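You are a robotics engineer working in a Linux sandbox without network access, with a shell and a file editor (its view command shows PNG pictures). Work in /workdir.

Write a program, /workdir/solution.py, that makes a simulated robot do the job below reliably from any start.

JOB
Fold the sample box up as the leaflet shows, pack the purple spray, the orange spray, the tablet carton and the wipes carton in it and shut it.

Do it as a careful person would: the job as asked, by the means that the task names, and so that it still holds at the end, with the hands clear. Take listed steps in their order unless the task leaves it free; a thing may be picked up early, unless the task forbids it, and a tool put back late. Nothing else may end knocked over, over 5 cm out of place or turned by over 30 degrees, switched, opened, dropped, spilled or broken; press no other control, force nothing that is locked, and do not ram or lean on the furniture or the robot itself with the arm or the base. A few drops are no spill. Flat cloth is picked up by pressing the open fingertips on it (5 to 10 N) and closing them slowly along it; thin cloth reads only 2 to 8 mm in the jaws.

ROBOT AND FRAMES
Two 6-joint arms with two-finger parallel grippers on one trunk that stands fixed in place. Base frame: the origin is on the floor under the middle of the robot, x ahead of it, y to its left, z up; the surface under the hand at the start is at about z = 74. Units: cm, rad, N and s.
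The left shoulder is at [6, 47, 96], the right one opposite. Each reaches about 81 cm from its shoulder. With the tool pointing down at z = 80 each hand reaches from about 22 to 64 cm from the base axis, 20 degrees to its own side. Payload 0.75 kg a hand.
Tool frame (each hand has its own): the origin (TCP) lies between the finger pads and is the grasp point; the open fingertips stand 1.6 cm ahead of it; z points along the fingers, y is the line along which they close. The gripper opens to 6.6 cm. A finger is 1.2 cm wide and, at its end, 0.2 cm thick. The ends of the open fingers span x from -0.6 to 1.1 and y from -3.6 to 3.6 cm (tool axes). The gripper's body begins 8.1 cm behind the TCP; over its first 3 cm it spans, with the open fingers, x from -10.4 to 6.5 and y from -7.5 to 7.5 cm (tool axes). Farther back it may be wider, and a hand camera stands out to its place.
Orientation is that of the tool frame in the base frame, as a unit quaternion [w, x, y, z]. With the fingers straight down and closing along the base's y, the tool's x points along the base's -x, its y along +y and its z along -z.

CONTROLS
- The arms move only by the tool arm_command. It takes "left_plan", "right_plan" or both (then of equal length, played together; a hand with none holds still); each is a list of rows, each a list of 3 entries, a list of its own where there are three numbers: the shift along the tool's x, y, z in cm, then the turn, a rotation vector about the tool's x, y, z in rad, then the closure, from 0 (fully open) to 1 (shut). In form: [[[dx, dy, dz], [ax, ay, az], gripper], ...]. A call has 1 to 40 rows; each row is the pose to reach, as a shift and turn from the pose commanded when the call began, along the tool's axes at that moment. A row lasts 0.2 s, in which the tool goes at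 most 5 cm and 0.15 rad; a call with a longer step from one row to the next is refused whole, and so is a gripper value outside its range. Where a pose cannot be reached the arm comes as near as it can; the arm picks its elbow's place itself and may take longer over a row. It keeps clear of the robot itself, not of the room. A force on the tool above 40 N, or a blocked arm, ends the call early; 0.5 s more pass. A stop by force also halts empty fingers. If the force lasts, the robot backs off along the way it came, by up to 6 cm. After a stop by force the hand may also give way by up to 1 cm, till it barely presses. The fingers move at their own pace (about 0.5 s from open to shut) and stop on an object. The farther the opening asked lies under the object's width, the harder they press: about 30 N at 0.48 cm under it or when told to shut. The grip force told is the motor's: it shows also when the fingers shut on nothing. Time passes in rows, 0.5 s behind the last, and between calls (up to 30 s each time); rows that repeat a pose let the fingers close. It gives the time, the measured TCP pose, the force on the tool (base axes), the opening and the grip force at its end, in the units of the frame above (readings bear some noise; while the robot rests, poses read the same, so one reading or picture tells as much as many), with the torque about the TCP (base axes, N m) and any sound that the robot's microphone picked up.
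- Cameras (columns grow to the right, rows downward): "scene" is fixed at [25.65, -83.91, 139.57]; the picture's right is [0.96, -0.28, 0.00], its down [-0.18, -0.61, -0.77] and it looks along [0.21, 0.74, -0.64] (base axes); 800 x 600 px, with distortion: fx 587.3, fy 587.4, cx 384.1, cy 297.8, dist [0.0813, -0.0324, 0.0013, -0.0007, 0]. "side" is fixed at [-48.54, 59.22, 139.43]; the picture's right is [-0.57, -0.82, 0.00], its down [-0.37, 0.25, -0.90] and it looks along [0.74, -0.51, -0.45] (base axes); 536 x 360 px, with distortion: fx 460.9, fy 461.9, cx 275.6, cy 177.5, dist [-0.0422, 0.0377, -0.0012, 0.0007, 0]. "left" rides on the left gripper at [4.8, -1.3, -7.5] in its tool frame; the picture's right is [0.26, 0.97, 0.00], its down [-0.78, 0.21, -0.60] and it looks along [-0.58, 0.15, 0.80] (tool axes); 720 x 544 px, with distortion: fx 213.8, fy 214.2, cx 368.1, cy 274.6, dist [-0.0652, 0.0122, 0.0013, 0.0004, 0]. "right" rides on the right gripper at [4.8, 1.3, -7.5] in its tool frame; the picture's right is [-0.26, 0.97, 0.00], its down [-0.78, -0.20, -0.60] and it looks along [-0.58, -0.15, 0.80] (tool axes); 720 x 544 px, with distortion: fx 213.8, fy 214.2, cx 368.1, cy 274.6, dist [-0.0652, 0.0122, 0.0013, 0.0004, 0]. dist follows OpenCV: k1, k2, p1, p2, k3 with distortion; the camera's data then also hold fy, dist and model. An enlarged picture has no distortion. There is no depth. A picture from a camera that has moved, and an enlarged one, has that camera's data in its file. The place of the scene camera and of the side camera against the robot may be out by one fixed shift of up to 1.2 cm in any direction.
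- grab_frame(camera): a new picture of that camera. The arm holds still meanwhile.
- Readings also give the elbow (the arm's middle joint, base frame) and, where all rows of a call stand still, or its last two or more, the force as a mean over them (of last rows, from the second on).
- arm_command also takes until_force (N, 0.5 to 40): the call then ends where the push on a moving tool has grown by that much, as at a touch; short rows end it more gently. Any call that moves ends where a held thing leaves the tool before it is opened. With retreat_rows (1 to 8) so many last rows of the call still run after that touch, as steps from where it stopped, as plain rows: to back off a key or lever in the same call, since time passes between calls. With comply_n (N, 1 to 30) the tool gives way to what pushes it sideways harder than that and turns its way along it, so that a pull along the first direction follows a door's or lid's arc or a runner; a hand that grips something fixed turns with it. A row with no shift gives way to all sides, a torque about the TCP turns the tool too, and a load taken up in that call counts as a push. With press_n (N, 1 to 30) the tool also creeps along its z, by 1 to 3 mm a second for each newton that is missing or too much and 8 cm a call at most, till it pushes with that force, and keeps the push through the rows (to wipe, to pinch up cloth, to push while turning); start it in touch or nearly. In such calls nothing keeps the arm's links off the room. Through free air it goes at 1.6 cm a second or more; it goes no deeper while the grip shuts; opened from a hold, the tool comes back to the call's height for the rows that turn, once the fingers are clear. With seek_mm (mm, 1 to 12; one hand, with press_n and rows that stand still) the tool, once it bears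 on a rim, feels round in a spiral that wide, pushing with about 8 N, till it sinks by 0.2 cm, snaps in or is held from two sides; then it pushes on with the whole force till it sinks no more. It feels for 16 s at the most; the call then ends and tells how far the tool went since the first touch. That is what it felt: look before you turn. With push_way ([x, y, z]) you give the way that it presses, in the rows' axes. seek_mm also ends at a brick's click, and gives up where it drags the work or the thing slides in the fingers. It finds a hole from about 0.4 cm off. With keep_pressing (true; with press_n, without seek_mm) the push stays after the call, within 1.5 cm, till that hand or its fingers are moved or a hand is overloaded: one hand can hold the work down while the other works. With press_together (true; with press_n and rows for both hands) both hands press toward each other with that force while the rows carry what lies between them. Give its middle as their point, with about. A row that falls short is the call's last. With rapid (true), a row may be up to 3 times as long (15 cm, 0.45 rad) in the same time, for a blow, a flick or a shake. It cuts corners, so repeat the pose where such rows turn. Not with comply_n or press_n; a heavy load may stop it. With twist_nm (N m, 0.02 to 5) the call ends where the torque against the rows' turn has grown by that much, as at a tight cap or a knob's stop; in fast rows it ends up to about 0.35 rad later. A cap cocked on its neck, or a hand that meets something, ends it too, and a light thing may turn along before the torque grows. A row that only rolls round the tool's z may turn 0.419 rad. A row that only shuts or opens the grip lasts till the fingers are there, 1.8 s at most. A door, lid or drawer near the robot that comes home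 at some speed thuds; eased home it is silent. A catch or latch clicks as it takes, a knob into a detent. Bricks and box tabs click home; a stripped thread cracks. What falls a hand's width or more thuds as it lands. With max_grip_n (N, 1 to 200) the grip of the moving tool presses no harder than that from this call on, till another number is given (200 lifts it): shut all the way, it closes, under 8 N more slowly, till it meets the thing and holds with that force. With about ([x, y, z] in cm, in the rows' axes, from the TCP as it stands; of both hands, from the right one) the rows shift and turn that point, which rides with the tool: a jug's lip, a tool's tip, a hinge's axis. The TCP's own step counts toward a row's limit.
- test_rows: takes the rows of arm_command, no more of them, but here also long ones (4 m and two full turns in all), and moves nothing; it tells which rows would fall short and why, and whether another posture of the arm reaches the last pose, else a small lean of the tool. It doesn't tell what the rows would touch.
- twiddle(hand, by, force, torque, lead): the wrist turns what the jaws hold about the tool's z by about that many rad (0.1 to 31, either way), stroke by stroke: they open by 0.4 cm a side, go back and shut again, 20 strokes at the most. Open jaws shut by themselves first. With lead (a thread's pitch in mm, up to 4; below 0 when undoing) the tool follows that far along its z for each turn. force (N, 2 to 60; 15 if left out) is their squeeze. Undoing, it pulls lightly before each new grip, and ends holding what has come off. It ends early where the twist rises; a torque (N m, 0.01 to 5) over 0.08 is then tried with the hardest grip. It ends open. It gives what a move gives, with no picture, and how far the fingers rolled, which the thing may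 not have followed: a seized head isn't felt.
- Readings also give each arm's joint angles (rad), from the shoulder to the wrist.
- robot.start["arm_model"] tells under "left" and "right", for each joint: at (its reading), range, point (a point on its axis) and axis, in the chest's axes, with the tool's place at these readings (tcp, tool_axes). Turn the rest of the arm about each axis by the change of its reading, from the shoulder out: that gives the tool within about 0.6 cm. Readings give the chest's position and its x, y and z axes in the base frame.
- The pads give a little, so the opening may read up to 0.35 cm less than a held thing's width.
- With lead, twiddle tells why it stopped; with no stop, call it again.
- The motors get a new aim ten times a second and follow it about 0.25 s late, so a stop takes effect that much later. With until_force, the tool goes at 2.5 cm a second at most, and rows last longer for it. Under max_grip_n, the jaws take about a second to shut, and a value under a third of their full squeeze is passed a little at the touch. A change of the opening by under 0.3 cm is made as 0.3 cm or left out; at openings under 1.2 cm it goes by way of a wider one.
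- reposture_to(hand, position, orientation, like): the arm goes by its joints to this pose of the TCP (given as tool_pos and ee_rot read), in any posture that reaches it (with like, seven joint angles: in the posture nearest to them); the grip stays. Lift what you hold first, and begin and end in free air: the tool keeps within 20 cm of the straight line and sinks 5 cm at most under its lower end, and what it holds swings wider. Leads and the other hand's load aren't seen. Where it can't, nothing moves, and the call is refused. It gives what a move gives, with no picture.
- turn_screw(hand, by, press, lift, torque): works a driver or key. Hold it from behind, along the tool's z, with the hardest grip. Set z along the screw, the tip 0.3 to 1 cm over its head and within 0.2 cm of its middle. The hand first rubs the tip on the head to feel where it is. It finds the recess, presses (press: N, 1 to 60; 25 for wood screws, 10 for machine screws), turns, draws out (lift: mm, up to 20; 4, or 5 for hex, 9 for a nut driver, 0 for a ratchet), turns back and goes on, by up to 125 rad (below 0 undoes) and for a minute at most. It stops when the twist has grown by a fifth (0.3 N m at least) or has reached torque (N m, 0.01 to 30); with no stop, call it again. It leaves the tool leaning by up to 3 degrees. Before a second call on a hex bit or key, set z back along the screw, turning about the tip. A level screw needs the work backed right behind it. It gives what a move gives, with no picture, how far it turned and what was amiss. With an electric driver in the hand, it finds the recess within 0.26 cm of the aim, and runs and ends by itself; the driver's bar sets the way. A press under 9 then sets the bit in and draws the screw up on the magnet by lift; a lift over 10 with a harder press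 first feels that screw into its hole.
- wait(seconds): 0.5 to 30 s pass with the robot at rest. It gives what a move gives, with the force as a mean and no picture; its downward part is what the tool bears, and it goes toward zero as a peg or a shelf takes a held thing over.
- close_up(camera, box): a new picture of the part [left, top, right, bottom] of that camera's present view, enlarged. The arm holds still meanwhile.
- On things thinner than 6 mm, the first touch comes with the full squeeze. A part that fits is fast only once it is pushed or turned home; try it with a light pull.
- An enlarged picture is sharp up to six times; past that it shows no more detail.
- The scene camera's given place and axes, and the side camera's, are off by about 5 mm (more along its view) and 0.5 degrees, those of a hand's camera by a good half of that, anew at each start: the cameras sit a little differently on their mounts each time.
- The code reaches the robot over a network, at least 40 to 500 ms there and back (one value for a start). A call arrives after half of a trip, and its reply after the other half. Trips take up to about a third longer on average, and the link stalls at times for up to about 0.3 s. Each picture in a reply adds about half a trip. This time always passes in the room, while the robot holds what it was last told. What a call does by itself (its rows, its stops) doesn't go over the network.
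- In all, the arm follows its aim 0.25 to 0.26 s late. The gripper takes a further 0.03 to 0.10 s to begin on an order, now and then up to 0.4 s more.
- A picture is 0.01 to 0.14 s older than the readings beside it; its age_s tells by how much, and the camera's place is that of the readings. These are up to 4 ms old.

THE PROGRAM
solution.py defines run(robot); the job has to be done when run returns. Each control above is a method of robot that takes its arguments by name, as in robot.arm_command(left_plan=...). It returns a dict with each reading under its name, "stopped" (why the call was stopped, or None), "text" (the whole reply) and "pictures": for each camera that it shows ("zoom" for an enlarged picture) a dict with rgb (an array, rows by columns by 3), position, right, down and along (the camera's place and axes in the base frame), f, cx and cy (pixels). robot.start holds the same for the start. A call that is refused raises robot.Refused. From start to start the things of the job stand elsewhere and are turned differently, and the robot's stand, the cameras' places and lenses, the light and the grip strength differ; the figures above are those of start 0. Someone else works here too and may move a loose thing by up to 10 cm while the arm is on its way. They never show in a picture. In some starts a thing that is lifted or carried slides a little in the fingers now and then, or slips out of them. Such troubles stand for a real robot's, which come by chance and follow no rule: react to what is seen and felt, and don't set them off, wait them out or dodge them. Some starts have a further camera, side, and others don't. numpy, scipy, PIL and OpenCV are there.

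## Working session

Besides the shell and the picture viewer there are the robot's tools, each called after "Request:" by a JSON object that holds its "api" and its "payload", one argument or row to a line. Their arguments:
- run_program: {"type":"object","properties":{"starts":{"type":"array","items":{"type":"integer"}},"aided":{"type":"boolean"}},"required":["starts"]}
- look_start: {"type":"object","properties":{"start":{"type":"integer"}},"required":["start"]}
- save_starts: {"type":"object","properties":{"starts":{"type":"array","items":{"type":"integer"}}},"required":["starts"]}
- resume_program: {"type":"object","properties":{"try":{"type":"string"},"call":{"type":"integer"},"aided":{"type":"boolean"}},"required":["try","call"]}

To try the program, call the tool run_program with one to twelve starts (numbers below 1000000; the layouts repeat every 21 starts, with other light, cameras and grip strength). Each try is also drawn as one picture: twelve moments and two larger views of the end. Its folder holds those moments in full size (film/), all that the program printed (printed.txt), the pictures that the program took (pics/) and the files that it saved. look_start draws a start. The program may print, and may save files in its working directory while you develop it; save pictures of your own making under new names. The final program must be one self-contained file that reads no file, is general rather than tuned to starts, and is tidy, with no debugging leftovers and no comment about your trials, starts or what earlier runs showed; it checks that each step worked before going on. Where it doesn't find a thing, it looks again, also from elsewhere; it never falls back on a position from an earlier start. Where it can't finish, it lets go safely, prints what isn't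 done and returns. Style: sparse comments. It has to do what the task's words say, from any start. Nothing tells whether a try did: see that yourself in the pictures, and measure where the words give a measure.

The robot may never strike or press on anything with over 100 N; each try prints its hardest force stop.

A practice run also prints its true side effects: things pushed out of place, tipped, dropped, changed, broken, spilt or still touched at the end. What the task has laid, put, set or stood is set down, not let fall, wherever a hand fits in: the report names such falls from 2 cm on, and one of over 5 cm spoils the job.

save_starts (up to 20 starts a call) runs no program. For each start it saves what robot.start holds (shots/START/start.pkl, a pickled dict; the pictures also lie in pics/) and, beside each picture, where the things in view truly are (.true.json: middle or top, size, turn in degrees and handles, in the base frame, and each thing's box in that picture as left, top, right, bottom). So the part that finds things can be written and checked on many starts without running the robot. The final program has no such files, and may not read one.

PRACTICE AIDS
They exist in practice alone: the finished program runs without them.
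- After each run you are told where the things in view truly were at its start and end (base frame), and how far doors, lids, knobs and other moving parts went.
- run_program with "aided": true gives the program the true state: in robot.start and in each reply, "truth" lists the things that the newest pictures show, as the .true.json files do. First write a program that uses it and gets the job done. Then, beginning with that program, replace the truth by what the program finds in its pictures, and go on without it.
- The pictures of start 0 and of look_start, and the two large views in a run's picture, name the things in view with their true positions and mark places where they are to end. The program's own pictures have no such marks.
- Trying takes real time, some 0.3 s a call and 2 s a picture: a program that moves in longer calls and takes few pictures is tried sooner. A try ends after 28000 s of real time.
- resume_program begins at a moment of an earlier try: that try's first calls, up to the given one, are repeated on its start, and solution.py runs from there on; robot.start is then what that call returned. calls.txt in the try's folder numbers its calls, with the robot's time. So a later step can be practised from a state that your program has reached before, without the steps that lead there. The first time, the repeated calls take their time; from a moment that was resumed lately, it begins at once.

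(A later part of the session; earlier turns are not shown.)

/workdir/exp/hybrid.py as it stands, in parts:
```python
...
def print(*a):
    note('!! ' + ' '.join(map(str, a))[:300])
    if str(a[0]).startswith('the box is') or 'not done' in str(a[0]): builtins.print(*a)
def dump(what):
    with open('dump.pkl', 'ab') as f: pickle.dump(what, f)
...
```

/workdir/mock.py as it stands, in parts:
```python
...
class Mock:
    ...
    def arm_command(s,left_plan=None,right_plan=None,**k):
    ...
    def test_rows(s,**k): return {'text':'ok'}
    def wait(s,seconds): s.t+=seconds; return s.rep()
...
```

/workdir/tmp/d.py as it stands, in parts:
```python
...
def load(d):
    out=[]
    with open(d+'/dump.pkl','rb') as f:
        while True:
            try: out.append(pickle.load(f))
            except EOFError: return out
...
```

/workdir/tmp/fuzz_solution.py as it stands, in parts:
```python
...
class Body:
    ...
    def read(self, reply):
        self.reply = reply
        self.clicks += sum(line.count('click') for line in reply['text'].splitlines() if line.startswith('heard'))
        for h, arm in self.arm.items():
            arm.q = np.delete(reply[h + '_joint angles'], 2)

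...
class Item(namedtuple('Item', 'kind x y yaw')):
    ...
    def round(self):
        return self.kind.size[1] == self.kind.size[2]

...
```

Request:
{"api": "resume_program", "payload": {
  "try": "114_start96",
  "call": 879,
  "aided": true
}}

```text
start 96: the program ran to its end; ended at 1209 s after 3 calls; force stops 2, the hardest at 40 N; side effects: sample box is still touched; sample box front is still touched; sample box inner is still touched; picture: runs/118_start96/film.png
truly, at the start (base frame, cm): sample box middle [43.3, -13.0, 74.1], turned -166.0 degrees; purple spray middle [35.7, 20.6, 76.1], turned -85.0 degrees; sample box inside top [43.3, -13.2, 74.3], turned -166.0 degrees; orange spray middle [36.3, 14.2, 76.1], turned -85.0 degrees; tablet carton middle [55.4, 9.2, 75.1], turned 5.0 degrees; wipes carton middle [59.6, 18.4, 75.0], turned -99.0 degrees; bottle rest middle [35.9, 17.4, 74.6], turned -85.0 degrees; sample box inner wall middle [39.5, 2.5, 74.1], turned to 0.0 degrees (shut 90.0, open 0.0); sample box right front ear middle [29.1, -5.5, 74.1], turned to -0.0 degrees (shut 90.0, open 0.0); sample box right side middle [31.6, -15.9, 74.1], turned to 0.0 degrees (shut 90.0, open 0.0); sample box wall top middle [40.2, -0.1, 74.1], turned to -0.0 degrees (shut 90.0, open 0.0); sample box front wall middle [40.8, -2.8, 74.1], turned to -0.0 degrees (shut 90.0, open 0.0); sample box left front ear middle [52.5, 0.2, 74.1], turned to -0.0 degrees (shut 90.0, open 0.0); sample box right back ear middle [34.1, -26.1, 74.1], turned to 0.0 degrees (shut 90.0, open 0.0); sample box back wall middle [45.8, -23.3, 74.1], turned to -0.0 degrees (shut 90.0, open 0.0); sample box right lid wing middle [37.5, -36.0,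 74.1], turned to 0.0 degrees (shut 90.0, open 0.0)
truly, at the end (base frame, cm): sample box middle [36.4, -10.2, 74.1], turned 177.0 degrees; purple spray middle [35.7, 20.6, 76.1], turned -85.0 degrees; sample box inside top [36.4, -10.4, 74.3], turned 177.0 degrees; orange spray middle [36.3, 14.2, 76.1], turned -85.0 degrees; tablet carton middle [55.4, 9.2, 75.1], turned 5.0 degrees; wipes carton middle [59.6, 18.4, 75.0], turned -99.0 degrees; sample box inner wall middle [36.8, -2.7, 76.8], turned to 109.7 degrees (shut 90.0, open 0.0); sample box front wall middle [36.8, -2.0, 76.6], turned to 90.0 degrees (shut 90.0, open 0.0); sample box wall top middle [36.8, -2.4, 79.1], turned to 70.3 degrees (shut 90.0, open 0.0); sample box right front ear middle [30.0, -2.0, 76.6], turned to 89.6 degrees (shut 90.0, open 0.0); sample box back wall middle [36.0, -20.7, 74.1], turned to 0.0 degrees (shut 90.0, open 0.0); sample box right back ear middle [29.1, -17.6, 76.6], turned to 91.7 degrees (shut 90.0, open 0.0); sample box left back ear middle [43.0, -18.5, 76.5], turned to 86.0 degrees (shut 90.0, open 0.0); sample box left front ear middle [43.5, -2.6, 76.5], turned to 89.6 degrees (shut 90.0, open 0.0); sample box right side middle [26.8, -9.7, 76.6], turned to 89.0 degrees (shut 90.0, open 0.0); sample box left side middle [46.1, -10.6, 76.6], turned to 90.1 degrees (shut 90.0, open 0.0)
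truly, parts that move: sample box inner wall turns from 90 (shut) to 0 (open) degrees: 0 at the start, 0 to 109.8 on the way, 109.7 at the end; sample box right front ear turns from 90 (shut) to 0 (open) degrees: -0 at the start, -77.5 to 170.4 on the way, 89.6 at the end; sample box right side turns from 90 (shut) to 0 (open) degrees: 0 at the start, 0 to 161.2 on the way, 89 at the end; sample box wall top turns from 90 (shut) to 0 (open) degrees: -0 at the start, -0.1 to 97.7 on the way, 70.3 at the end; sample box front wall turns from 90 (shut) to 0 (open) degrees: -0 at the start, -3.3 to 90.6 on the way, 90 at the end; sample box left front ear turns from 90 (shut) to 0 (open) degrees: -0 at the start, -76 to 172 on the way, 89.6 at the end; sample box right back ear turns from 90 (shut) to 0 (open) degrees: 0 at the start, -77.5 to 172 on the way, 91.7 at the end; sample box back wall turns from 90 (shut) to 0 (open) degrees: -0 at the start, -0.5 to 0.5 on the way, 0 at the end
start [] [34.83, -2.87, 77.59] [3.8, -18.9, -9.5] 0.9 None [(89.9, 76.6), (70.2, 79.1), (109.8, 76.8)]
still [] [34.83, -2.87, 77.59] [4.4, -17.2, -9.8] 0.9 None [(89.9, 76.6), (70.3, 79.1), (109.8, 76.8)]
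push [] [34.97, -2.93, 77.62] [-6.0, 9.7, 4.8] 0.98 None [(90.0, 76.6), (70.3, 79.1), (109.8, 76.8)]
wait [] [35.02, -2.94, 77.62] [-6.4, 10.8, 6.1] 0.98 None [(90.0, 76.6), (70.3, 79.1), (109.7, 76.8)]
```

```bash
cd /workdir && grep -n -A48 '^class Roll' src/g_moves.py; cat > solution.py <<'E'
import numpy as np
from scipy.spatial.transform import Rotation
def run(robot):
    def show(tag, r):
        T = {t['name']: t for t in r.get('truth', [])}
        print(tag, [l for l in r['text'].splitlines() if 'heard' in l or 'click' in l], r['left_tool_pos'], r['left_force'], r['left_opening'], r['stopped'] if 'stopped' in r else '',
              [(T[n]['now'], T[n]['centre'][2]) for n in ('sample box front wall', 'sample box wall top', 'sample box inner wall') if n in T])
    r = robot.start
    R = Rotation.from_quat(np.roll(r['left_ee_rot'], -1)).as_matrix()
    down = R.T @ [0, 0, -1.0]
    r = robot.arm_command(left_plan=[[(down * d).tolist(), [0, 0, 0], 1] for d in (0.5, 1.0, 1.5, 2, 2.5, 3, 3, 3, 3, 3, 3, 3, 3, 3)], max_grip_n=10)
    show('push', r)
    show('wait', robot.wait(seconds=2))
E
```

```text
128:class Roll(Section):
129-    """The inner finger takes the inner wall over; the outer one follows behind the front wall, at the gap."""
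130-    # front fold, top fold, tilt, depth, gap, least opening, push
131-    KEYS = [(55, 25, -26, 1.6, -9, 0.3, 6), (86, 34, -24, 1.5, -9, 4.7, 6), (85, 64, -22, 1.3, 0.6, 6.0, 12),
132-            (84, 95, -16, 1.2, 0.6, 4.7, 13), (86, 122, -4, 1.2, 0.3, 0.3, 14), (89, 150, 5, 1.2, 0, 0.3, 8), (91, 180, 5, 1.2, 0, 0.3, 0)]
133-
134-    def __init__(self, box, along, lean, side):
135-        super().__init__(FRONT_CHAIN, along, lean, side)
136-        front, top = box.angles['front'], box.angles['rim'] + box.angles['inner']
137-        if top < 68:
138-            keys = [(front, top, -26, 1.5, -9, 0.3, 0)] + [key for key in self.KEYS if key[0] + key[1] > front + top + 15]
139-            self.states = [self.state(front, top)]
140-            self.poses = [shifted(self.over(*keys[0]), self.out * 1.2)]
141-        else:
142-            top = min(top, 140)
143-            keys = [(86, top, np.interp(top, (68, 122), (-34, -10)), 1.2, 0.2, 0.3, 0)] + [key for key in self.KEYS if key[1] > top + 5]
144-            self.states = [self.state(a, top) for a in (front, *np.linspace(front, 86, 5))]
145-            self.poses = [self.behind(state, 1.5 * (k == 0)) for k, state in enumerate(self.states)]
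146-        for f in np.linspace(0, len(keys) - 1, 5 * len(keys) - 4):
147-            key = [np.interp(f, range(len(keys)), column) for column in zip(*keys)]
148-            self.poses.append(self.over(*key))
149-            self.states.append(self.state(*key[:2]))
150-
151-    @staticmethod
152-    def state(front, top):
153-        return {'front': front, 'rim': min(0.75 * top, 90), 'inner': max(0.25 * top, top - 90)}
154-
155-    def over(self, front, top, tilt, depth, gap, least, push):
156-        faces, steep = self.faces(self.state(front, top)), max(front + top, 112 + tilt)
157-        tip = faces[-1, 0, -1] - depth * np.array([cosd(steep), sind(steep)]) - [TIP_THICK * (steep > 180), 0]
158-        pose = self.place(tip, tilt, np.clip(self.width(faces, tip, tilt) + gap, least, OPEN))
159-        return pose._replace(push=push * (UP * cosd(steep) - self.out * sind(steep)))
160-
161-    def pinch(self, tilt, w=0.0):
162-        return self.place((-0.57, 1.6), tilt, 0.0)._replace(w=w)
163-
164-    def behind(self, state, gap):
165-        """A top that is bent over already gives no hold, so the outer finger raises the wall."""
166-        steep = max(state['front'], Prise.RAMP)
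167-        tip = self.faces(state)[0, 0, -1] - 1.2 * np.array([cosd(steep), sind(steep)]) + [0.16 + gap, -0.13]
168-        return self.place(tip, Prise.TILT, OPEN, finger=1)
169-
170-    def option(self, cost):
171-        keys = [0, 5, *range(6, len(self.poses), 5)]
172-        return Option(cost, [self.poses[k] for k in keys], [self.states[k] for k in keys],
173-                      FRONT_CHAIN + ['fore ear+', 'fore ear-'], self.foot, self)
174-
175-
176-def lid_state(total):
```

Request:
{"api": "resume_program", "payload": {
  "try": "114_start96",
  "call": 879,
  "aided": true
}}

```text
start 96: the program ran to its end; ended at 1207 s after 2 calls; force stops 0; side effects: sample box is still touched; sample box front is still touched; sample box inner is still touched; picture: runs/119_start96/film.png
truly, at the start (base frame, cm): sample box middle [43.3, -13.0, 74.1], turned -166.0 degrees; purple spray middle [35.7, 20.6, 76.1], turned -85.0 degrees; sample box inside top [43.3, -13.2, 74.3], turned -166.0 degrees; orange spray middle [36.3, 14.2, 76.1], turned -85.0 degrees; tablet carton middle [55.4, 9.2, 75.1], turned 5.0 degrees; wipes carton middle [59.6, 18.4, 75.0], turned -99.0 degrees; bottle rest middle [35.9, 17.4, 74.6], turned -85.0 degrees; sample box inner wall middle [39.5, 2.5, 74.1], turned to 0.0 degrees (shut 90.0, open 0.0); sample box right front ear middle [29.1, -5.5, 74.1], turned to -0.0 degrees (shut 90.0, open 0.0); sample box right side middle [31.6, -15.9, 74.1], turned to 0.0 degrees (shut 90.0, open 0.0); sample box wall top middle [40.2, -0.1, 74.1], turned to -0.0 degrees (shut 90.0, open 0.0); sample box front wall middle [40.8, -2.8, 74.1], turned to -0.0 degrees (shut 90.0, open 0.0); sample box left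 front ear middle [52.5, 0.2, 74.1], turned to -0.0 degrees (shut 90.0, open 0.0); sample box right back ear middle [34.1, -26.1, 74.1], turned to 0.0 degrees (shut 90.0, open 0.0); sample box back wall middle [45.8, -23.3, 74.1], turned to -0.0 degrees (shut 90.0, open 0.0); sample box right lid wing middle [37.5, -36.0, 74.1], turned to 0.0 degrees (shut 90.0, open 0.0)
truly, at the end (base frame, cm): sample box middle [36.5, -10.3, 74.1], turned 177.0 degrees; purple spray middle [35.7, 20.6, 76.1], turned -85.0 degrees; sample box inside top [36.5, -10.5, 74.3], turned 177.0 degrees; orange spray middle [36.3, 14.2, 76.1], turned -85.0 degrees; tablet carton middle [55.4, 9.2, 75.1], turned 5.0 degrees; wipes carton middle [59.6, 18.4, 75.0], turned -99.0 degrees; sample box inner wall middle [36.9, -2.8, 76.7], turned to 99.8 degrees (shut 90.0, open 0.0); sample box front wall middle [37.0, -2.1, 76.6], turned to 89.6 degrees (shut 90.0, open 0.0); sample box wall top middle [37.0, -2.5, 79.0], turned to 80.6 degrees (shut 90.0, open 0.0); sample box back wall middle [36.0, -20.9, 74.1], turned to 0.0 degrees (shut 90.0, open 0.0); sample box right back ear middle [29.2, -17.7, 76.6], turned to 91.7 degrees (shut 90.0, open 0.0); sample box left back ear middle [43.1, -18.7, 76.5], turned to 86.0 degrees (shut 90.0, open 0.0); sample box left front ear middle [43.7, -2.8, 76.5], turned to 89.6 degrees (shut 90.0, open 0.0); sample box right side middle [26.9, -9.8, 76.6], turned to 89.0 degrees (shut 90.0, open 0.0); sample box left side middle [46.2, -10.8, 76.6], turned to 90.1 degrees (shut 90.0, open 0.0); sample box lid middle [35.5, -30.9, 74.1], turned to -0.0 degrees (shut 90.0, open 0.0)
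truly, parts that move: sample box inner wall turns from 90 (shut) to 0 (open) degrees: 0 at the start, 0 to 109.8 on the way, 99.8 at the end; sample box right front ear turns from 90 (shut) to 0 (open) degrees: -0 at the start, -0 to -0 on the way, -0 at the end; sample box right side turns from 90 (shut) to 0 (open) degrees: 0 at the start, 0 to 89 on the way, 89 at the end; sample box wall top turns from 90 (shut) to 0 (open) degrees: -0 at the start, -0 to 80.6 on the way, 80.6 at the end; sample box front wall turns from 90 (shut) to 0 (open) degrees: -0 at the start, -0 to 89.9 on the way, 89.6 at the end; sample box left front ear turns from 90 (shut) to 0 (open) degrees: -0 at the start, -0 to 89.6 on the way, 89.6 at the end; sample box right back ear turns from 90 (shut) to 0 (open) degrees: 0 at the start, 0 to 91.7 on the way, 91.7 at the end; sample box back wall turns from 90 (shut) to 0 (open) degrees: -0 at the start, -0 to -0 on the way, 0 at the end
push ['heard: click, click'] [35.39, -3.11, 77.21] [-10.7, 19.2, 15.4] 1.01 None [(89.6, 76.6), (80.6, 79.0), (99.8, 76.7)]
wait [] [35.43, -3.13, 77.2] [-9.2, 18.0, 14.7] 1.01 None [(89.6, 76.6), (80.6, 79.0), (99.8, 76.7)]
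```

```bash
cd /workdir && cat > solution.py <<'E'
import numpy as np, time
from scipy.spatial.transform import Rotation
def run(robot):
    def show(tag, r):
        T = {t['name']: t for t in r.get('truth', [])}
        print(tag, [l for l in r['text'].splitlines() if 'heard' in l or 'click' in l], r.get('time_s'), r.get('left_force'),
              [T[n]['now'] for n in ('sample box wall top', 'sample box inner wall') if n in T])
    r = robot.start
    R = Rotation.from_quat(np.roll(r['left_ee_rot'], -1)).as_matrix()
    down = R.T @ [0, 0, -1.0]
    show('push', robot.arm_command(left_plan=[[(down * d).tolist(), [0, 0, 0], 1] for d in (0.5, 1.0, 1.5)], max_grip_n=10))
    for k in range(14):
        show('step', robot.arm_command(left_plan=[[(down * 0.12).tolist(), [0, 0, 0], 1]]))
        time.sleep(4)
        show('  test', robot.test_rows(left_plan=[[[0, 0, 0], [0, 0, 0], 1]]))
        show('  wait', robot.wait(seconds=0.5))
E
```

```text
(no output)
```

Request:
{"api": "resume_program", "payload": {
  "try": "114_start96",
  "call": 879,
  "aided": true
}}

```text
start 96: the program ran to its end; ended at 1296 s after 43 calls; force stops 0; side effects: sample box is still touched; sample box front is still touched; sample box inner is still touched; picture: runs/120_start96/film.png
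truly, at the start (base frame, cm): sample box middle [43.3, -13.0, 74.1], turned -166.0 degrees; purple spray middle [35.7, 20.6, 76.1], turned -85.0 degrees; sample box inside top [43.3, -13.2, 74.3], turned -166.0 degrees; orange spray middle [36.3, 14.2, 76.1], turned -85.0 degrees; tablet carton middle [55.4, 9.2, 75.1], turned 5.0 degrees; wipes carton middle [59.6, 18.4, 75.0], turned -99.0 degrees; bottle rest middle [35.9, 17.4, 74.6], turned -85.0 degrees; sample box inner wall middle [39.5, 2.5, 74.1], turned to 0.0 degrees (shut 90.0, open 0.0); sample box right front ear middle [29.1, -5.5, 74.1], turned to -0.0 degrees (shut 90.0, open 0.0); sample box right side middle [31.6, -15.9, 74.1], turned to 0.0 degrees (shut 90.0, open 0.0); sample box wall top middle [40.2, -0.1, 74.1], turned to -0.0 degrees (shut 90.0, open 0.0); sample box front wall middle [40.8, -2.8, 74.1], turned to -0.0 degrees (shut 90.0, open 0.0); sample box left front ear middle [52.5, 0.2, 74.1], turned to -0.0 degrees (shut 90.0, open 0.0); sample box right back ear middle [34.1, -26.1, 74.1], turned to 0.0 degrees (shut 90.0, open 0.0); sample box back wall middle [45.8, -23.3, 74.1], turned to -0.0 degrees (shut 90.0, open 0.0); sample box right lid wing middle [37.5, -36.0, 74.1], turned to 0.0 degrees (shut 90.0, open 0.0)
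truly, at the end (base frame, cm): sample box middle [36.9, -10.5, 74.1], turned 176.0 degrees; purple spray middle [35.7, 20.6, 76.1], turned -85.0 degrees; sample box inside top [36.8, -10.7, 74.3], turned 176.0 degrees; orange spray middle [36.3, 14.2, 76.1], turned -85.0 degrees; tablet carton middle [55.4, 9.2, 75.1], turned 5.0 degrees; wipes carton middle [59.6, 18.4, 75.0], turned -99.0 degrees; sample box inner wall middle [37.3, -3.0, 76.7], turned to 100.2 degrees (shut 90.0, open 0.0); sample box front wall middle [37.4, -2.4, 76.6], turned to 89.6 degrees (shut 90.0, open 0.0); sample box wall top middle [37.4, -2.7, 79.0], turned to 80.2 degrees (shut 90.0, open 0.0); sample box back wall middle [36.2, -21.1, 74.1], turned to 0.0 degrees (shut 90.0, open 0.0); sample box right back ear middle [29.4, -17.8, 76.6], turned to 91.7 degrees (shut 90.0, open 0.0); sample box left back ear middle [43.3, -19.0, 76.5], turned to 86.0 degrees (shut 90.0, open 0.0); sample box left front ear middle [44.1, -3.1, 76.5], turned to 89.6 degrees (shut 90.0, open 0.0); sample box right side middle [27.2, -9.9, 76.6], turned to 88.9 degrees (shut 90.0, open 0.0); sample box left side middle [46.5, -11.1, 76.6], turned to 90.1 degrees (shut 90.0, open 0.0); sample box lid middle [35.5, -31.1, 74.1], turned to -0.0 degrees (shut 90.0, open 0.0)
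truly, parts that move: sample box inner wall turns from 90 (shut) to 0 (open) degrees: 0 at the start, 0 to 109.8 on the way, 100.2 at the end; sample box right front ear turns from 90 (shut) to 0 (open) degrees: -0 at the start, -0 to -0 on the way, -0 at the end; sample box right side turns from 90 (shut) to 0 (open) degrees: 0 at the start, 0 to 89 on the way, 88.9 at the end; sample box wall top turns from 90 (shut) to 0 (open) degrees: -0 at the start, -0 to 80.2 on the way, 80.2 at the end; sample box front wall turns from 90 (shut) to 0 (open) degrees: -0 at the start, -0 to 90 on the way, 89.6 at the end; sample box left front ear turns from 90 (shut) to 0 (open) degrees: -0 at the start, -0 to 89.6 on the way, 89.6 at the end; sample box right back ear turns from 90 (shut) to 0 (open) degrees: 0 at the start, 0 to 91.7 on the way, 91.7 at the end; sample box back wall turns from 90 (shut) to 0 (open) degrees: -0 at the start, -0 to -0 on the way, 0 at the end
push [] 1201.9 [-6.7, 7.9, 5.5] [70.3, 109.8]
step [] 1203.1 [-7.3, 12.3, 6.4] [70.3, 109.8]
  test [] None None [70.5, 109.6]
  wait [] 1208.8 [-6.9, 14.2, 5.8] [70.6, 109.5]
step [] 1209.8 [-7.3, 13.3, 6.2] [70.6, 109.5]
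  test [] None None [70.8, 109.2]
  wait [] 1215.4 [-5.3, 9.7, 6.2] [70.9, 109.2]
step [] 1216.5 [-5.1, 7.5, 7.0] [71.0, 109.1]
  test [] None None [71.3, 108.8]
  wait [] 1222.1 [-4.5, 6.6, 7.1] [71.4, 108.7]
step [] 1223.2 [-8.1, 16.9, 8.2] [71.5, 108.6]
  test [] None None [71.7, 108.4]
  wait [] 1228.8 [-5.1, 13.7, 8.6] [71.8, 108.4]
step [] 1229.9 [-8.3, 19.8, 10.1] [71.8, 108.3]
  test [] None None [72.0, 108.2]
  wait [] 1235.6 [-5.6, 12.2, 10.1] [72.1, 108.1]
step [] 1236.6 [-6.3, 13.8, 10.3] [72.1, 108.0]
  test [] None None [72.4, 107.8]
  wait [] 1242.2 [-7.1, 11.7, 10.4] [72.5, 107.7]
step [] 1243.2 [-5.7, 10.8, 9.9] [72.5, 107.6]
  test [] None None [73.0, 107.2]
  wait [] 1248.9 [-5.6, 12.6, 11.3] [73.1, 107.0]
step [] 1250.0 [-7.7, 12.9, 11.2] [73.2, 106.9]
  test [] None None [73.8, 106.4]
  wait [] 1255.7 [-6.8, 12.2, 11.6] [73.9, 106.3]
step [] 1256.7 [-8.4, 16.8, 12.9] [74.0, 106.2]
  test [] None None [74.5, 105.8]
  wait [] 1262.3 [-6.2, 10.7, 11.6] [74.6, 105.7]
step [] 1263.4 [-7.8, 14.0, 14.3] [74.7, 105.6]
  test [] None None [75.7, 104.6]
  wait [] 1269.0 [-6.3, 13.2, 14.5] [76.0, 104.3]
step [] 1270.0 [-9.2, 17.5, 14.9] [76.4, 103.9]
  test [] None None [77.3, 103.0]
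  wait [] 1275.6 [-6.9, 14.3, 13.6] [77.5, 102.8]
step [] 1276.9 [-7.1, 9.8, 13.2] [77.9, 102.5]
  test [] None None [80.1, 100.3]
  wait ['heard: click, click'] 1282.6 [-6.3, 7.5, 13.3] [80.2, 100.2]
step [] 1283.7 [-6.8, 11.6, 14.7] [80.2, 100.2]
  test [] None None [80.2, 100.2]
  wait [] 1289.3 [-6.4, 10.2, 13.6] [80.2, 100.2]
step [] 1290.4 [-8.1, 13.8, 16.2] [80.2, 100.2]
  test [] None None [80.2, 100.2]
  wait [] 1296.1 [-7.5, 13.0, 15.0] [80.2, 100.2]
```

```bash
cd /workdir && sed -i "s/show('  wait', robot.wait(seconds=0.5))/show('  still', robot.arm_command(left_plan=[[[0, 0, 0], [0, 0, 0], 1]]))/; s/for k in range(14):/for k in range(16):/" solution.py && sed -i "s/^        print(tag, /        if T and T['sample box wall top']['now'] > 75: print(tag, /" solution.py && cat solution.py
```

```text
import numpy as np, time
from scipy.spatial.transform import Rotation
def run(robot):
    def show(tag, r):
        T = {t['name']: t for t in r.get('truth', [])}
        if T and T['sample box wall top']['now'] > 75: print(tag, [l for l in r['text'].splitlines() if 'heard' in l or 'click' in l], r.get('time_s'), r.get('left_force'),
              [T[n]['now'] for n in ('sample box wall top', 'sample box inner wall') if n in T])
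    r = robot.start
    R = Rotation.from_quat(np.roll(r['left_ee_rot'], -1)).as_matrix()
    down = R.T @ [0, 0, -1.0]
    show('push', robot.arm_command(left_plan=[[(down * d).tolist(), [0, 0, 0], 1] for d in (0.5, 1.0, 1.5)], max_grip_n=10))
    for k in range(16):
        show('step', robot.arm_command(left_plan=[[(down * 0.12).tolist(), [0, 0, 0], 1]]))
        time.sleep(4)
        show('  test', robot.test_rows(left_plan=[[[0, 0, 0], [0, 0, 0], 1]]))
        show('  still', robot.arm_command(left_plan=[[[0, 0, 0], [0, 0, 0], 1]]))
```

Request:
{"api": "resume_program", "payload": {
  "try": "114_start96",
  "call": 879,
  "aided": true
}}

```text
start 96: the program ran to its end; ended at 1306 s after 49 calls; force stops 0; side effects: sample box is still touched; sample box front is still touched; sample box inner is still touched; picture: runs/121_start96/film.png
truly, at the start (base frame, cm): sample box middle [43.3, -13.0, 74.1], turned -166.0 degrees; purple spray middle [35.7, 20.6, 76.1], turned -85.0 degrees; sample box inside top [43.3, -13.2, 74.3], turned -166.0 degrees; orange spray middle [36.3, 14.2, 76.1], turned -85.0 degrees; tablet carton middle [55.4, 9.2, 75.1], turned 5.0 degrees; wipes carton middle [59.6, 18.4, 75.0], turned -99.0 degrees; bottle rest middle [35.9, 17.4, 74.6], turned -85.0 degrees; sample box inner wall middle [39.5, 2.5, 74.1], turned to 0.0 degrees (shut 90.0, open 0.0); sample box right front ear middle [29.1, -5.5, 74.1], turned to -0.0 degrees (shut 90.0, open 0.0); sample box right side middle [31.6, -15.9, 74.1], turned to 0.0 degrees (shut 90.0, open 0.0); sample box wall top middle [40.2, -0.1, 74.1], turned to -0.0 degrees (shut 90.0, open 0.0); sample box front wall middle [40.8, -2.8, 74.1], turned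 to -0.0 degrees (shut 90.0, open 0.0); sample box left front ear middle [52.5, 0.2, 74.1], turned to -0.0 degrees (shut 90.0, open 0.0); sample box right back ear middle [34.1, -26.1, 74.1], turned to 0.0 degrees (shut 90.0, open 0.0); sample box back wall middle [45.8, -23.3, 74.1], turned to -0.0 degrees (shut 90.0, open 0.0); sample box right lid wing middle [37.5, -36.0, 74.1], turned to 0.0 degrees (shut 90.0, open 0.0)
truly, at the end (base frame, cm): sample box middle [36.9, -10.5, 74.1], turned 176.0 degrees; purple spray middle [35.7, 20.6, 76.1], turned -85.0 degrees; sample box inside top [36.9, -10.7, 74.3], turned 176.0 degrees; orange spray middle [36.3, 14.2, 76.1], turned -85.0 degrees; tablet carton middle [55.4, 9.2, 75.1], turned 5.0 degrees; wipes carton middle [59.6, 18.4, 75.0], turned -99.0 degrees; sample box inner wall middle [37.4, -3.0, 76.7], turned to 100.2 degrees (shut 90.0, open 0.0); sample box front wall middle [37.4, -2.4, 76.6], turned to 89.6 degrees (shut 90.0, open 0.0); sample box wall top middle [37.4, -2.7, 79.0], turned to 80.2 degrees (shut 90.0, open 0.0); sample box back wall middle [36.2, -21.1, 74.1], turned to 0.0 degrees (shut 90.0, open 0.0); sample box right back ear middle [29.4, -17.8, 76.6], turned to 91.7 degrees (shut 90.0, open 0.0); sample box left back ear middle [43.3, -19.0, 76.5], turned to 86.0 degrees (shut 90.0, open 0.0); sample box left front ear middle [44.1, -3.2, 76.5], turned to 89.6 degrees (shut 90.0, open 0.0); sample box right side middle [27.2, -9.9, 76.6], turned to 88.9 degrees (shut 90.0, open 0.0); sample box left side middle [46.5, -11.2, 76.6], turned to 90.1 degrees (shut 90.0, open 0.0); sample box lid middle [35.5, -31.1, 74.1], turned to -0.0 degrees (shut 90.0, open 0.0)
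truly, parts that move: sample box inner wall turns from 90 (shut) to 0 (open) degrees: 0 at the start, 0 to 109.8 on the way, 100.2 at the end; sample box right front ear turns from 90 (shut) to 0 (open) degrees: -0 at the start, -0 to -0 on the way, -0 at the end; sample box right side turns from 90 (shut) to 0 (open) degrees: 0 at the start, 0 to 89 on the way, 88.9 at the end; sample box wall top turns from 90 (shut) to 0 (open) degrees: -0 at the start, -0 to 80.2 on the way, 80.2 at the end; sample box front wall turns from 90 (shut) to 0 (open) degrees: -0 at the start, -0 to 90 on the way, 89.6 at the end; sample box left front ear turns from 90 (shut) to 0 (open) degrees: -0 at the start, -0 to 89.6 on the way, 89.6 at the end; sample box right back ear turns from 90 (shut) to 0 (open) degrees: 0 at the start, 0 to 91.7 on the way, 91.7 at the end; sample box back wall turns from 90 (shut) to 0 (open) degrees: -0 at the start, -0 to -0 on the way, 0 at the end
  test [] None None [75.7, 104.5]
  still [] 1266.5 [-7.1, 13.3, 13.0] [75.9, 104.4]
step [] 1267.5 [-6.9, 15.0, 13.2] [76.0, 104.3]
  test [] None None [76.6, 103.7]
  still [] 1272.8 [-8.7, 14.5, 13.5] [76.7, 103.6]
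step [] 1273.9 [-8.7, 17.7, 15.7] [77.0, 103.3]
  test [] None None [77.7, 102.6]
  still [] 1279.3 [-8.3, 15.3, 14.5] [77.9, 102.5]
step [] 1280.8 [-6.4, 5.5, 13.6] [80.1, 100.3]
  test [] None None [80.2, 100.2]
  still [] 1286.2 [-5.7, 7.4, 13.0] [80.2, 100.2]
step [] 1287.2 [-8.1, 13.0, 16.1] [80.2, 100.2]
  test [] None None [80.2, 100.2]
  still [] 1292.6 [-7.5, 12.7, 15.1] [80.2, 100.2]
step [] 1293.6 [-8.1, 14.8, 16.5] [80.2, 100.2]
  test [] None None [80.2, 100.2]
  still [] 1299.0 [-7.6, 14.0, 15.7] [80.2, 100.2]
step [] 1300.1 [-6.3, 10.3, 14.3] [80.2, 100.2]
  test [] None None [80.2, 100.2]
  still [] 1305.5 [-6.2, 10.9, 14.2] [80.2, 100.2]
```

```bash
cd /workdir && cat > tmp/ends.py <<'E'
import pickle, glob, re, sys, os
sys.path.insert(0, 'tmp')
rows = []
for d in sorted(glob.glob('runs/1[0-9][0-9]_start*')):
    if not os.path.exists(d + '/dump.pkl') or not os.path.exists(d + '/log.txt'): continue
    log = open(d + '/log.txt').read()
    if 'packed and shut' not in log: continue
    push = re.findall(r' push .*back=(\d+) lid=(-?\d+) flap=(\d+) .*wing\+=(\d+) wing-=(\d+)', log)
    pr = re.findall(r'pressed (-?[\d.]+) .*back=(\d+) lid=(-?\d+) flap=(\d+)', log)
    last = None
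    with open(d + '/dump.pkl', 'rb') as f:
        while True:
            try: x = pickle.load(f)
            except EOFError: break
            except Exception as e: continue
            if x['what'] == 'look' and x['true']: last = x['true'][3]
    if push and last: rows.append((int(push[-1][2]), d[5:], push[-1][3:], len(push), pr[-1], round(last['back'], 1), round(last['lid'], 1), round(last['back'] + last['lid'], 1), round(last['flap'], 1)))
for r in sorted(rows): print(*r)
E
python3 tmp/ends.py; grep -n -B2 -A32 'def look(self' src/h_eyes.py; grep -n -A14 'def see' src/i_work.py
```

```text
57 114_start101 ('90', '90') 1 ('0.03', '88', '94', '84') 87.5 93.8 181.3 84.4
58 102_start48 ('90', '90') 1 ('0.03', '89', '92', '87') 88.4 92.7 181.1 86.9
58 103_start55 ('90', '88') 1 ('0.02', '87', '94', '86') 87.4 93.7 181.1 86.0
58 112_start72 ('88', '92') 1 ('0.05', '90', '91', '88') 89.8 91.3 181.1 88.1
58 112_start74 ('90', '89') 1 ('0.06', '90', '91', '88') 89.9 91.2 181.1 87.5
58 112_start77 ('87', '88') 1 ('-0.02', '90', '91', '88') 89.8 91.3 181.1 87.4
58 113_start82 ('94', '90') 1 ('0.09', '89', '93', '86') 88.5 92.7 181.2 85.7
58 113_start86 ('87', '92') 1 ('0.16', '87', '94', '85') 87.4 93.6 181.0 84.6
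58 113_start89 ('90', '86') 1 ('-0.01', '88', '93', '87') 88.4 92.8 181.2 87.1
59 102_start42 ('88', '87') 1 ('-0.02', '90', '92', '89') 89.5 91.7 181.2 88.4
59 102_start49 ('86', '89') 1 ('-0.06', '90', '91', '89') 89.6 91.8 181.4 88.3
59 104_start67 ('88', '92') 1 ('0.03', '87', '94', '86') 87.4 93.8 181.2 85.9
59 112_start73 ('88', '91') 1 ('-0.00', '89', '92', '88') 88.6 92.5 181.1 87.5
59 112_start76 ('90', '88') 1 ('0.11', '90', '92', '87') 89.3 91.7 181.0 86.9
59 112_start80 ('90', '86') 1 ('-0.06', '90', '91', '89') 89.6 91.7 181.3 88.4
59 113_start88 ('88', '90') 1 ('0.08', '88', '93', '86') 87.8 93.4 181.2 86.4
59 113_start90 ('87', '89') 1 ('0.13', '89', '92', '88') 88.9 92.3 181.2 87.7
59 114_start97 ('88', '90') 1 ('0.06', '89', '92', '87') 89.0 92.0 181.0 86.9
59 114_start98 ('90', '91') 1 ('0.14', '88', '93', '86') 88.1 92.9 181.0 85.7
60 103_start51 ('87', '89') 1 ('-0.02', '90', '91', '88') 89.9 91.2 181.1 87.6
60 103_start54 ('89', '89') 1 ('0.03', '90', '92', '89') 89.4 92.1 181.5 88.0
60 103_start68 ('92', '86') 1 ('0.01', '89', '93', '87') 88.4 93.0 181.4 86.9
60 112_start71 ('94', '88') 1 ('0.06', '88', '93', '86') 88.3 93.0 181.3 85.4
60 112_start78 ('87', '90') 1 ('0.05', '88', '93', '87') 88.0 93.2 181.2 86.6
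60 112_start79 ('89', '89') 1 ('0.04', '88', '93', '87') 87.8 93.3 181.1 86.5
60 113_start81 ('87', '88') 1 ('-0.06', '88', '93', '87') 88.4 92.9 181.3 87.0
60 113_start84 ('90', '91') 1 ('0.10', '90', '92', '87') 89.4 91.7 181.1 86.9
60 114_start92 ('86', '88') 1 ('0.03', '88', '94', '86') 87.6 93.7 181.3 86.0
60 114_start93 ('90', '90') 1 ('-0.04', '90', '91', '89') 90.0 91.3 181.3 88.9
60 114_start99 ('88', '88') 1 ('0.04', '90', '92', '89') 89.3 92.0 181.3 88.1
61 102_start46 ('87', '90') 1 ('-0.01', '88', '94', '86') 87.5 94.1 181.6 85.6
61 103_start50 ('94', '90') 1 ('-0.06', '88', '94', '86') 87.5 93.8 181.3 85.8
61 104_start56 ('89', '92') 1 ('-0.12', '90', '92', '89') 89.5 91.9 181.4 88.3
61 104_start59 ('87', '89') 1 ('-0.03', '87', '94', '86') 87.4 93.9 181.3 85.8
61 104_start60 ('92', '90') 1 ('-0.06', '90', '92', '88') 89.6 91.7 181.3 87.5
61 104_start66 ('88', '93') 1 ('-0.03', '88', '93', '87') 88.1 93.0 181.1 86.8
61 113_start91 ('92', '89') 1 ('-0.03', '88', '94', '86') 87.5 94.0 181.5 85.7
61 114_start94 ('90', '90') 1 ('0.04', '89', '92', '88') 88.5 92.7 181.2 87.2
62 102_start43 ('87', '89') 1 ('0.01', '87', '94', '86') 87.4 93.9 181.3 85.8
62 103_start65 ('88', '91') 1 ('0.07', '90', '92', '88') 89.7 91.7 181.4 87.9
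62 112_start75 ('88', '93') 1 ('-0.00', '89', '92', '88') 88.5 92.7 181.2 87.2
62 113_start85 ('87', '88') 1 ('0.18', '90', '91', '89') 89.6 91.6 181.2 88.6
62 113_start87 ('89', '92') 1 ('0.10', '87', '94', '86') 87.4 93.8 181.2 85.9
63 101_start36 ('86', '89') 2 ('-0.25', '89', '93', '87') 87.9 94.2 182.1 85.6
63 103_start53 ('90', '89') 1 ('0.04', '90', '91', '89') 89.9 91.2 181.1 89.1
63 104_start70 ('89', '90') 1 ('-0.11', '88', '94', '86') 87.5 94.2 181.7 85.5
64 103_start52 ('89', '91') 1 ('0.14', '90', '91', '90') 90.0 91.0 181.0 89.2
64 104_start61 ('88', '90') 1 ('-0.02', '90', '92', '89') 89.9 91.5 181.4 88.7
65 104_start64 ('90', '86') 1 ('0.12', '90', '91', '88') 89.8 91.3 181.1 87.8
69 114_start95 ('92', '91') 1 ('0.08', '90', '91', '89') 87.2 91.1 178.3 88.2
84 104_start69 ('88', '90') 5 ('-0.07', '87', '94', '84') 87.4 93.9 181.3 84.3
86 102_start45 ('88', '90') 3 ('-0.55', '88', '95', '85') 87.5 94.9 182.4 84.8
244-        plan.table_edge = edge_of(ground)
245-
246:    def look(self, hand, changed=()):
247-        """Find the box anew, with more cameras and from elsewhere if need be; changed names creases that have been worked."""
248-        needed = np.array([0.15, 0.15, 0.8] + [{'rim': 99, 'inner': 12}.get(name, 2.0) if name in changed else 99 for name in CREASES])
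249-        guess = self.plan.box
250-        for afresh in (False, True):
251-            views, changed = [], [name for name in CREASES if name in changed or afresh and name == 'back' and 'lid' in changed]
252-            for view in self.fresh_views(hand) if afresh else self.views(hand):
253-                views.append(view.without(self.clutter()))
254-                if len(views) < (len(self.fixed) + 2 if afresh else 1 + bool(changed or self.body.load)):
255-                    continue
256-                if afresh:
257-                    guess = cast_about(views, self.plan.box, changed)
258-                box, doubt = recognise(views, guess, changed)
259-                if (doubt < needed * (1 + 2 * (len(views) > len(self.fixed) + 1))).all():
260-                    self.plan.box = box
261-                    return
262-        if (doubt > 3 * needed)[:3].any():
263-            raise Trouble('the box cannot be made out')
264-        self.plan.box = box
265-
266-    def clutter(self):
267-        """The goods that are packed or held, whose edges could be taken for the box's."""
268-        return [item.points() for item in self.plan.contents()] + [
269-            load * 1.2 @ self.body.pose(hand).R.T + self.body.pose(hand).p for hand, load in self.body.load.items()]
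270-
271-    def views(self, hand):
272-        view = self.view(hand)
273-        view.slack = (0.06, 0.002)
274-        yield view
275-        for camera in [*self.fixed, other(hand)]:
276-            yield self.close_view(camera)
277-        yield from self.views_from_above(hand, [self.plan.box.world((0, y, 0)) for y in (2, -10)])
278-
10:    def see(self, hand, expected=()):
11-        """Look what has become of the creases that have been worked."""
12-        self.plan.box = self.plan.box.folded(dict(expected))
13-        self.eyes.look(hand, self.worked)
14-        self.worked = []
15-
16-    def prepare(self, make_options, hands=HANDS, make_holds=lambda: None, unsure=()):
17-        """Choose how to work, move the box if that helps, come over the place and look once more, also at the creases unsure."""
18-        self.eyes.watch_goods()
19-        self.plan.barred = []
20-        for drags_left in range(3, -3, -1):
21-            choice = self.plan.choose(make_options(), hands, make_holds(), drags_left > 0)
22-            if choice.place is not self.plan.box:
23-                self.drag(choice.place)
24-                self.plan.barred += [choice.place] * (drags_left < 3)
```

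```bash
cd /workdir && grep -n -A3 'stroke .* flap' runs/114_start95/log.txt | cut -c1-200; for d in runs/10[34]_start* runs/11[234]_start*; do echo "$(basename $d) $(grep -A3 -E 'stroke (left|right) flap' $d/log.txt | grep -E 'stroke|op |look' | sed -E 's/.*stroke (l|r).* plan ([0-9]+) .*/ ; \1 \2/; s/.*op .*flap=(-?[0-9]+)/>\1/; s/.*look.*(.flap.: (-?[0-9]+)).*flap=(-?[0-9]+)/=\3(\2)/; s/.*look.*flap=(-?[0-9]+)/=\1/' | tr -d '\n')"; done
```

```text
216:1258 1361 stroke right flap (0, 0, 1) plan 54 peak 33 dip -3.0
217-1262 1364    miss right 0.01 [-0.18 -0.3 ]
218-1266 1377   op 3.98(5.76) 0N | (49.6,-4.3,-22) flap=18
219-1272 1381    look 2 [0.14 0.02 0.93] {'rim': -9} | (50.0,-3.8,-22) flap=18
--
221:1281 1388 stroke right flap (3, 0, 1) plan 77 peak 34 dip -3.0
222-1285 1392    miss right -0.11 [0.31 0.35]
223-1289 1398   op 4.29(4.49) 4N | (50.2,-3.6,-22) flap=78
224-1295 1402    look 2 [-0.01 -0.06  0.95] {'rim': -8, 'inner': 4} | (50.1,-3.6,-22) flap=38
--
226:1304 1410 stroke right flap (0, 0, 1) plan 113 peak 33 dip -3.0
227-1308 1414    miss right -0.06 [0.19 0.39]
228-1314 1422   op 2.76(2.80) 0N | (50.2,-3.4,-22) flap=113
229-1320 1425    look 2 [0.17 0.2  1.02] {'rim': -8, 'inner': 4, 'flap': -5} | (50.2,-3.7,-22) flap=58
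--
231:1329 1433 stroke right flap (3, 12, 1) plan 126 peak 33 dip -3.0
232-1333 1436    miss right -0.13 [0.34 0.38]
233-1339 1445   op 2.37(2.70) 1N | (50.1,-3.7,-21) flap=132
234-1345 1448    look 2 [0.22 0.15 1.02] {'rim': -8, 'inner': 4} | (50.0,-3.8,-22) flap=69
103_start50  ; r 54>51=23 ; r 86>95=48 ; r 113>118=61
103_start51  ; r 54>20=20 ; r 83>83=40 ; r 113>117=60
103_start52  ; r 54>47=20 ; r 85>97=50 ; r 113>122=64
103_start53  ; r 54>18=18 ; r 79>71=34 ; r 113>118=63
103_start54  ; r 55>20=20 ; r 83>84=43 ; r 113>116=60
103_start55  ; r 54>18=18 ; r 79>77=39 ; r 113>113=59
103_start65  ; r 54>18=18 ; r 79>76=39 ; r 113>117=62
103_start68  ; r 55>17=17 ; r 77>80=38 ; r 113>119=61
104_start56  ; r 55>20=20 ; r 82>85=43 ; r 113>118=61
104_start57 
104_start58  ; r 55>42=20 ; r 82>86=43 ; r 113>120=63
104_start59  ; r 54>17=17 ; r 75>77=40 ; r 113>112=62
104_start60  ; r 55>47=20 ; r 82>88=43 ; r 113>120=61
104_start61  ; r 54>48=22 ; r 85>79=40 ; r 113>121=65
104_start63  ; r 55>36=19 ; r 78>75=38 ; r 113>115=62
104_start64  ; r 54>47=20 ; r 82>86=44 ; r 113>121=65
104_start66  ; r 54>19=19 ; r 78>77=39 ; r 113>114=61
104_start67  ; r 55>20=20 ; r 81>82=39 ; r 113>114=59
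104_start69  ; r 55>19=19 ; r 78>91=46 ; r 113>117=60
104_start70  ; r 55>19=19 ; r 78>81=42 ; r 113>117=63
112_start71  ; r 54>19=19 ; r 82>80=40 ; r 113>112=60
112_start72  ; r 55>32=20 ; r 83>77=39 ; r 113>112=59
112_start73  ; r 54>48=20 ; r 83>81=41 ; r 113>117=59
112_start74  ; r 54>18=18 ; r 79>78=39 ; r 113>114=58
112_start75  ; r 54>45=20 ; r 82>85=42 ; r 113>118=62
112_start76  ; r 54>46=20 ; r 83>82=39 ; r 113>114=59
112_start77  ; r 55>20=20 ; r 83>68=38 ; r 113>113=58
112_start78  ; r 54>41=19(-5) ; r 74>81=39 ; r 113>116=60
112_start79  ; r 54>18=18 ; r 82>83=40 ; r 113>116=60
112_start80  ; r 54>18=18 ; r 79>64 ; r 113>112=59
113_start81  ; r 54>4=4 ; r 59>46=23 ; r 86>101=51 ; r 113>119=60
113_start82  ; r 54>20=19 ; r 83>73=40 ; r 113>115=58
113_start84  ; r 54>20=20 ; r 81>83=41 ; r 113>118=60
113_start85  ; r 55>18=18 ; r 78>74=37 ; r 113>118=62
113_start86  ; r 54>20=20 ; r 81>78=38 ; r 113>115=58
113_start87  ; r 54>19=19 ; r 78>67=38 ; r 113>117=63
113_start88  ; r 55>46=20 ; r 81>82=40 ; r 113>115=59
113_start89  ; r 55>17=17 ; r 79>79=39 ; r 113>113=58
113_start90  ; r 54>46=21 ; r 83>77=39 ; r 113>113=59
113_start91  ; r 54>46=20 ; r 83>87=43 ; r 113>118=61
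114_start100 
114_start101  ; r 54>18=18 ; r 78>78=38 ; r 113>112=57
114_start92  ; r 54>45=19 ; r 82>80=40 ; r 113>116=60
114_start93  ; r 54>50=21 ; r 86>96=48 ; r 113>118=61
114_start94  ; r 54>18=18 ; r 77>69=35 ; r 113>115=61
114_start95  ; r 54>18=18 ; r 77>78=38 ; r 113>113=58(-5) ; r 126>132=69
114_start96 
114_start97  ; r 54>18=18 ; r 79>82=39 ; r 113>116=59
114_start98  ; r 55>19=19 ; r 79>83=43 ; r 113>114=59(-4)
114_start99  ; r 54>46=21 ; r 78>90=45 ; r 113>117=60
```

```bash
cd /workdir && sed -n 176,275p src/g_moves.py; grep -n 'MOST_BENT\b' src/*.py | head -3; cat src/l_job.py
```

```text
def lid_state(total):
    back = np.interp(total, (50, 100), (50, 90)) if total > 50 else total
    return {'back': back, 'lid': total - back}


class Lift:
    """The hand takes a wing, which pivots between the fingertips, and draws the back wall up by it."""

    def __init__(self, box, mark, side, top, tilt):
        self.args, wing, sign = (mark, side, top, tilt), 'wing' + mark, int(mark + '1')
        self.states, self.poses = [], []
        for f in np.linspace(0, 1, 19):
            state = {'back': box.angles['back'] * (1 - f) + top * f, 'lid': box.angles['lid'] * (1 - f) + 3 * f}
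            point = box.folded(state).at(wing, [11.3 * sign, -19.8, CARD / 2])
            R = about(-EX, tilt * f - 10 * (1 - f)) @ frame(-UP, EX * side)
            outward = UP * sind(state['back']) - EY * cosd(state['back'])
            self.states.append(state)
            self.poses.append(Pose(point - R @ [TIP_X, 0, TIP_Z], R, 0.0, 2 * outward))

    def option(self, cost):
        keys = [0, 9, 18, 10]
        return Option(cost, [self.poses[k]._replace(w=2.5 * (k in (0, 10))) for k in keys], [self.states[k] for k in keys],
                      ['wing' + self.args[0]], None, self.args, team=self.args[2])


class Push(Section):
    """Shut fingers take the lid over from behind, then back the box while its flap is tucked in."""
    AJAR = 150

    def __init__(self, box, lean, side, tilt):
        super().__init__(['back', 'lid'], 0, lean, side)
        self.tilt, self.lid = tilt, box.angles['lid']
        self.start = np.clip(box.angles['back'] + self.lid - 9, 13, self.AJAR - 20)
        self.first = shifted(self.pose(self.start), self.out * 3.0)

    def state(self, total):
        lid = max(lid_state(total)['lid'], self.lid)
        return {'back': total - lid, 'lid': lid}

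    def pose(self, total, force=0.0):
        tilt = np.interp(total, (50, 110), (self.tilt, -32))
        steep, depth = max(total, 112 + tilt), np.interp(total, (40, 95, 118), (3.8, 3.0, 6.0))
        tip = self.faces(self.state(total))[1, 0, -1] - depth * np.array([cosd(steep), sind(steep)])
        return self.place(tip + [0.2 * sind(steep), 0], tilt, 0.0)._replace(
            push=force * (UP * cosd(total) - self.out * sind(total)))

    def sweep(self, start, end):
        return [self.pose(total, 2) for total in np.linspace(start, end, int((end - start) / 4) + 2)]

    def behind(self, s, h=4.2, force=0.0):
        return self.place((s, h), -32, 0.0)._replace(push=-self.out * force)

    def option(self, cost):
        keys = np.linspace(self.start, self.AJAR, 4).tolist()
        return Option(cost, [self.first] + [self.pose(a) for a in keys] + [self.behind(0.2)],
                      [{}] + [self.state(a) for a in keys + [self.AJAR]], ['back', 'lid', 'flap'], None, self)


class Tuck(Section):
    """The hand holds the box by its rim, then straddles the lid's edge and steers the flap in behind the front wall."""
    TILT, SPAN, ON_FLAP = -29, 3.5, -30.6

    def __init__(self, box, lean, side, tilt):
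        super().__init__(['front'], 0, lean, side)
        self.box, self.tilt, rest = box, tilt, box.angles['flap']
        self.rim = self.place((-0.35, 5.15), tilt, 0.0, HOLD_FORCE, finger=1)
        self.ready = self.place((4.0, 13.0), -40, self.SPAN, finger=1)
        self.catch = [self.pose(Push.AJAR, rest, gap=2.0), self.pose(Push.AJAR, rest), self.pose(Push.AJAR + 2, rest + 4, 2)]
        self.keys = [(Push.AJAR + 2, rest + 4, 2), (155, max(85, rest + 4), 4), (158, 104, 6), (168, 104, 6)]

    def pose(self, total, flap, force=0.0, gap=0.0):
        there = self.box.folded({**lid_state(total), 'flap': flap})
        _, y, h = there.at('flap', [0, self.ON_FLAP, -gap - TIP_THICK])
        return self.place((y - self.foot[1], h), self.TILT, self.SPAN, finger=1)._replace(push=there.frames['flap'][0][:, 2] * force)

    def on_lid(self, total, force=0.0, gap=0.0):
        _, y, h = self.box.folded(lid_state(total)).at('lid', [0, -25.3, -gap - 0.1])
        return self.place((y - self.foot[1], h), np.interp(total, (168, 171, 180), (self.TILT, -15, 4)), self.SPAN, force)

    def option(self, cost):
        return Option(cost, [self.rim, self.ready, self.catch[0], self.pose(*self.keys[-1]), self.on_lid(180, 10)],
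                      [{}] + [lid_state(Push.AJAR)] * 2 + [{**lid_state(total), 'flap': 108} for total in (168, 180)],
                      ['lid', 'flap', 'rim', 'front', 'inner'], self.foot, self)


class Sweep:
    """One finger of the open hand takes an ear round; it begins low, so that the wall stays upright and the ear off the floor."""
    GOAL, TOP = 181.0, 4.7

    def __init__(self, ear, heading, lean, tilt, side):
        self.ear, self.end = ear, np.array([np.sign(PANELS[ear].hinge[0]), PANELS[ear].out[1], 1])
        self.heading, self.slant, self.side = heading, np.tan(np.radians([tilt, lean])), side

    def pose(self, box, angle, gap=0.0):
        heading, w = self.heading + min(angle, 0), np.interp(angle, (0, 60), (OPEN, 4.4))
        across = self.end * [(cosd(heading), sind(heading), 0), (-sind(heading), cosd(heading), 0)]
        R = frame(-UP - self.slant @ across, across[0] * self.side)
        tip, upper = np.split((FINGER[:8] + EY * w / 2) * [1, self.side, 1] @ R.T, 2)
        there, height = box.folded({self.ear: angle}), np.interp(angle, (25, 110), (1.1, 2.9))
        point, outward = there.at(self.ear, self.end * [9.5 + height, 12.0, 0]), -there.frames[self.ear][0][:, 2]
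src/g_moves.py:4:YIELD, SET, MOST_BENT = 15.0, 0.62, 171.0
src/j_fold.py:61:        goal = min(wanted / SET + YIELD, MOST_BENT - 6)
src/j_fold.py:66:                utmost += goal == MOST_BENT
# ---------------------------------------------------------------- the job

def give_up(packer):
    """Set down what is held and take both hands off the work."""
    try:
        if packer.held and packer.has(*packer.held[:2]):
            packer.put(in_box=False)
        for hand in HANDS if packer.plan.box else ():
            packer.get_clear(hand)
            packer.plan.park(hand)
    except Trouble as why:
        print(why)


def run(robot):
    eyes = Eyes(Planner(Body(robot)))
    folder, packer = Folder(eyes), Packer(eyes)
    steps = [('finding the box', eyes.survey), ('folding it', folder.fold), ('packing it', packer.pack), ('shutting it', folder.shut)]
    for index, (_, step) in enumerate(steps):
        try:
            step()
        except Exception as why:
            import traceback; note('CRASH ' + traceback.format_exc()) if not isinstance(why, Trouble) else 0 #DEBUG
            print(f"{why}; not done: {', '.join(name for name, _ in steps[index:])}")
            return give_up(packer)
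    print('the box is folded, packed and shut')
```

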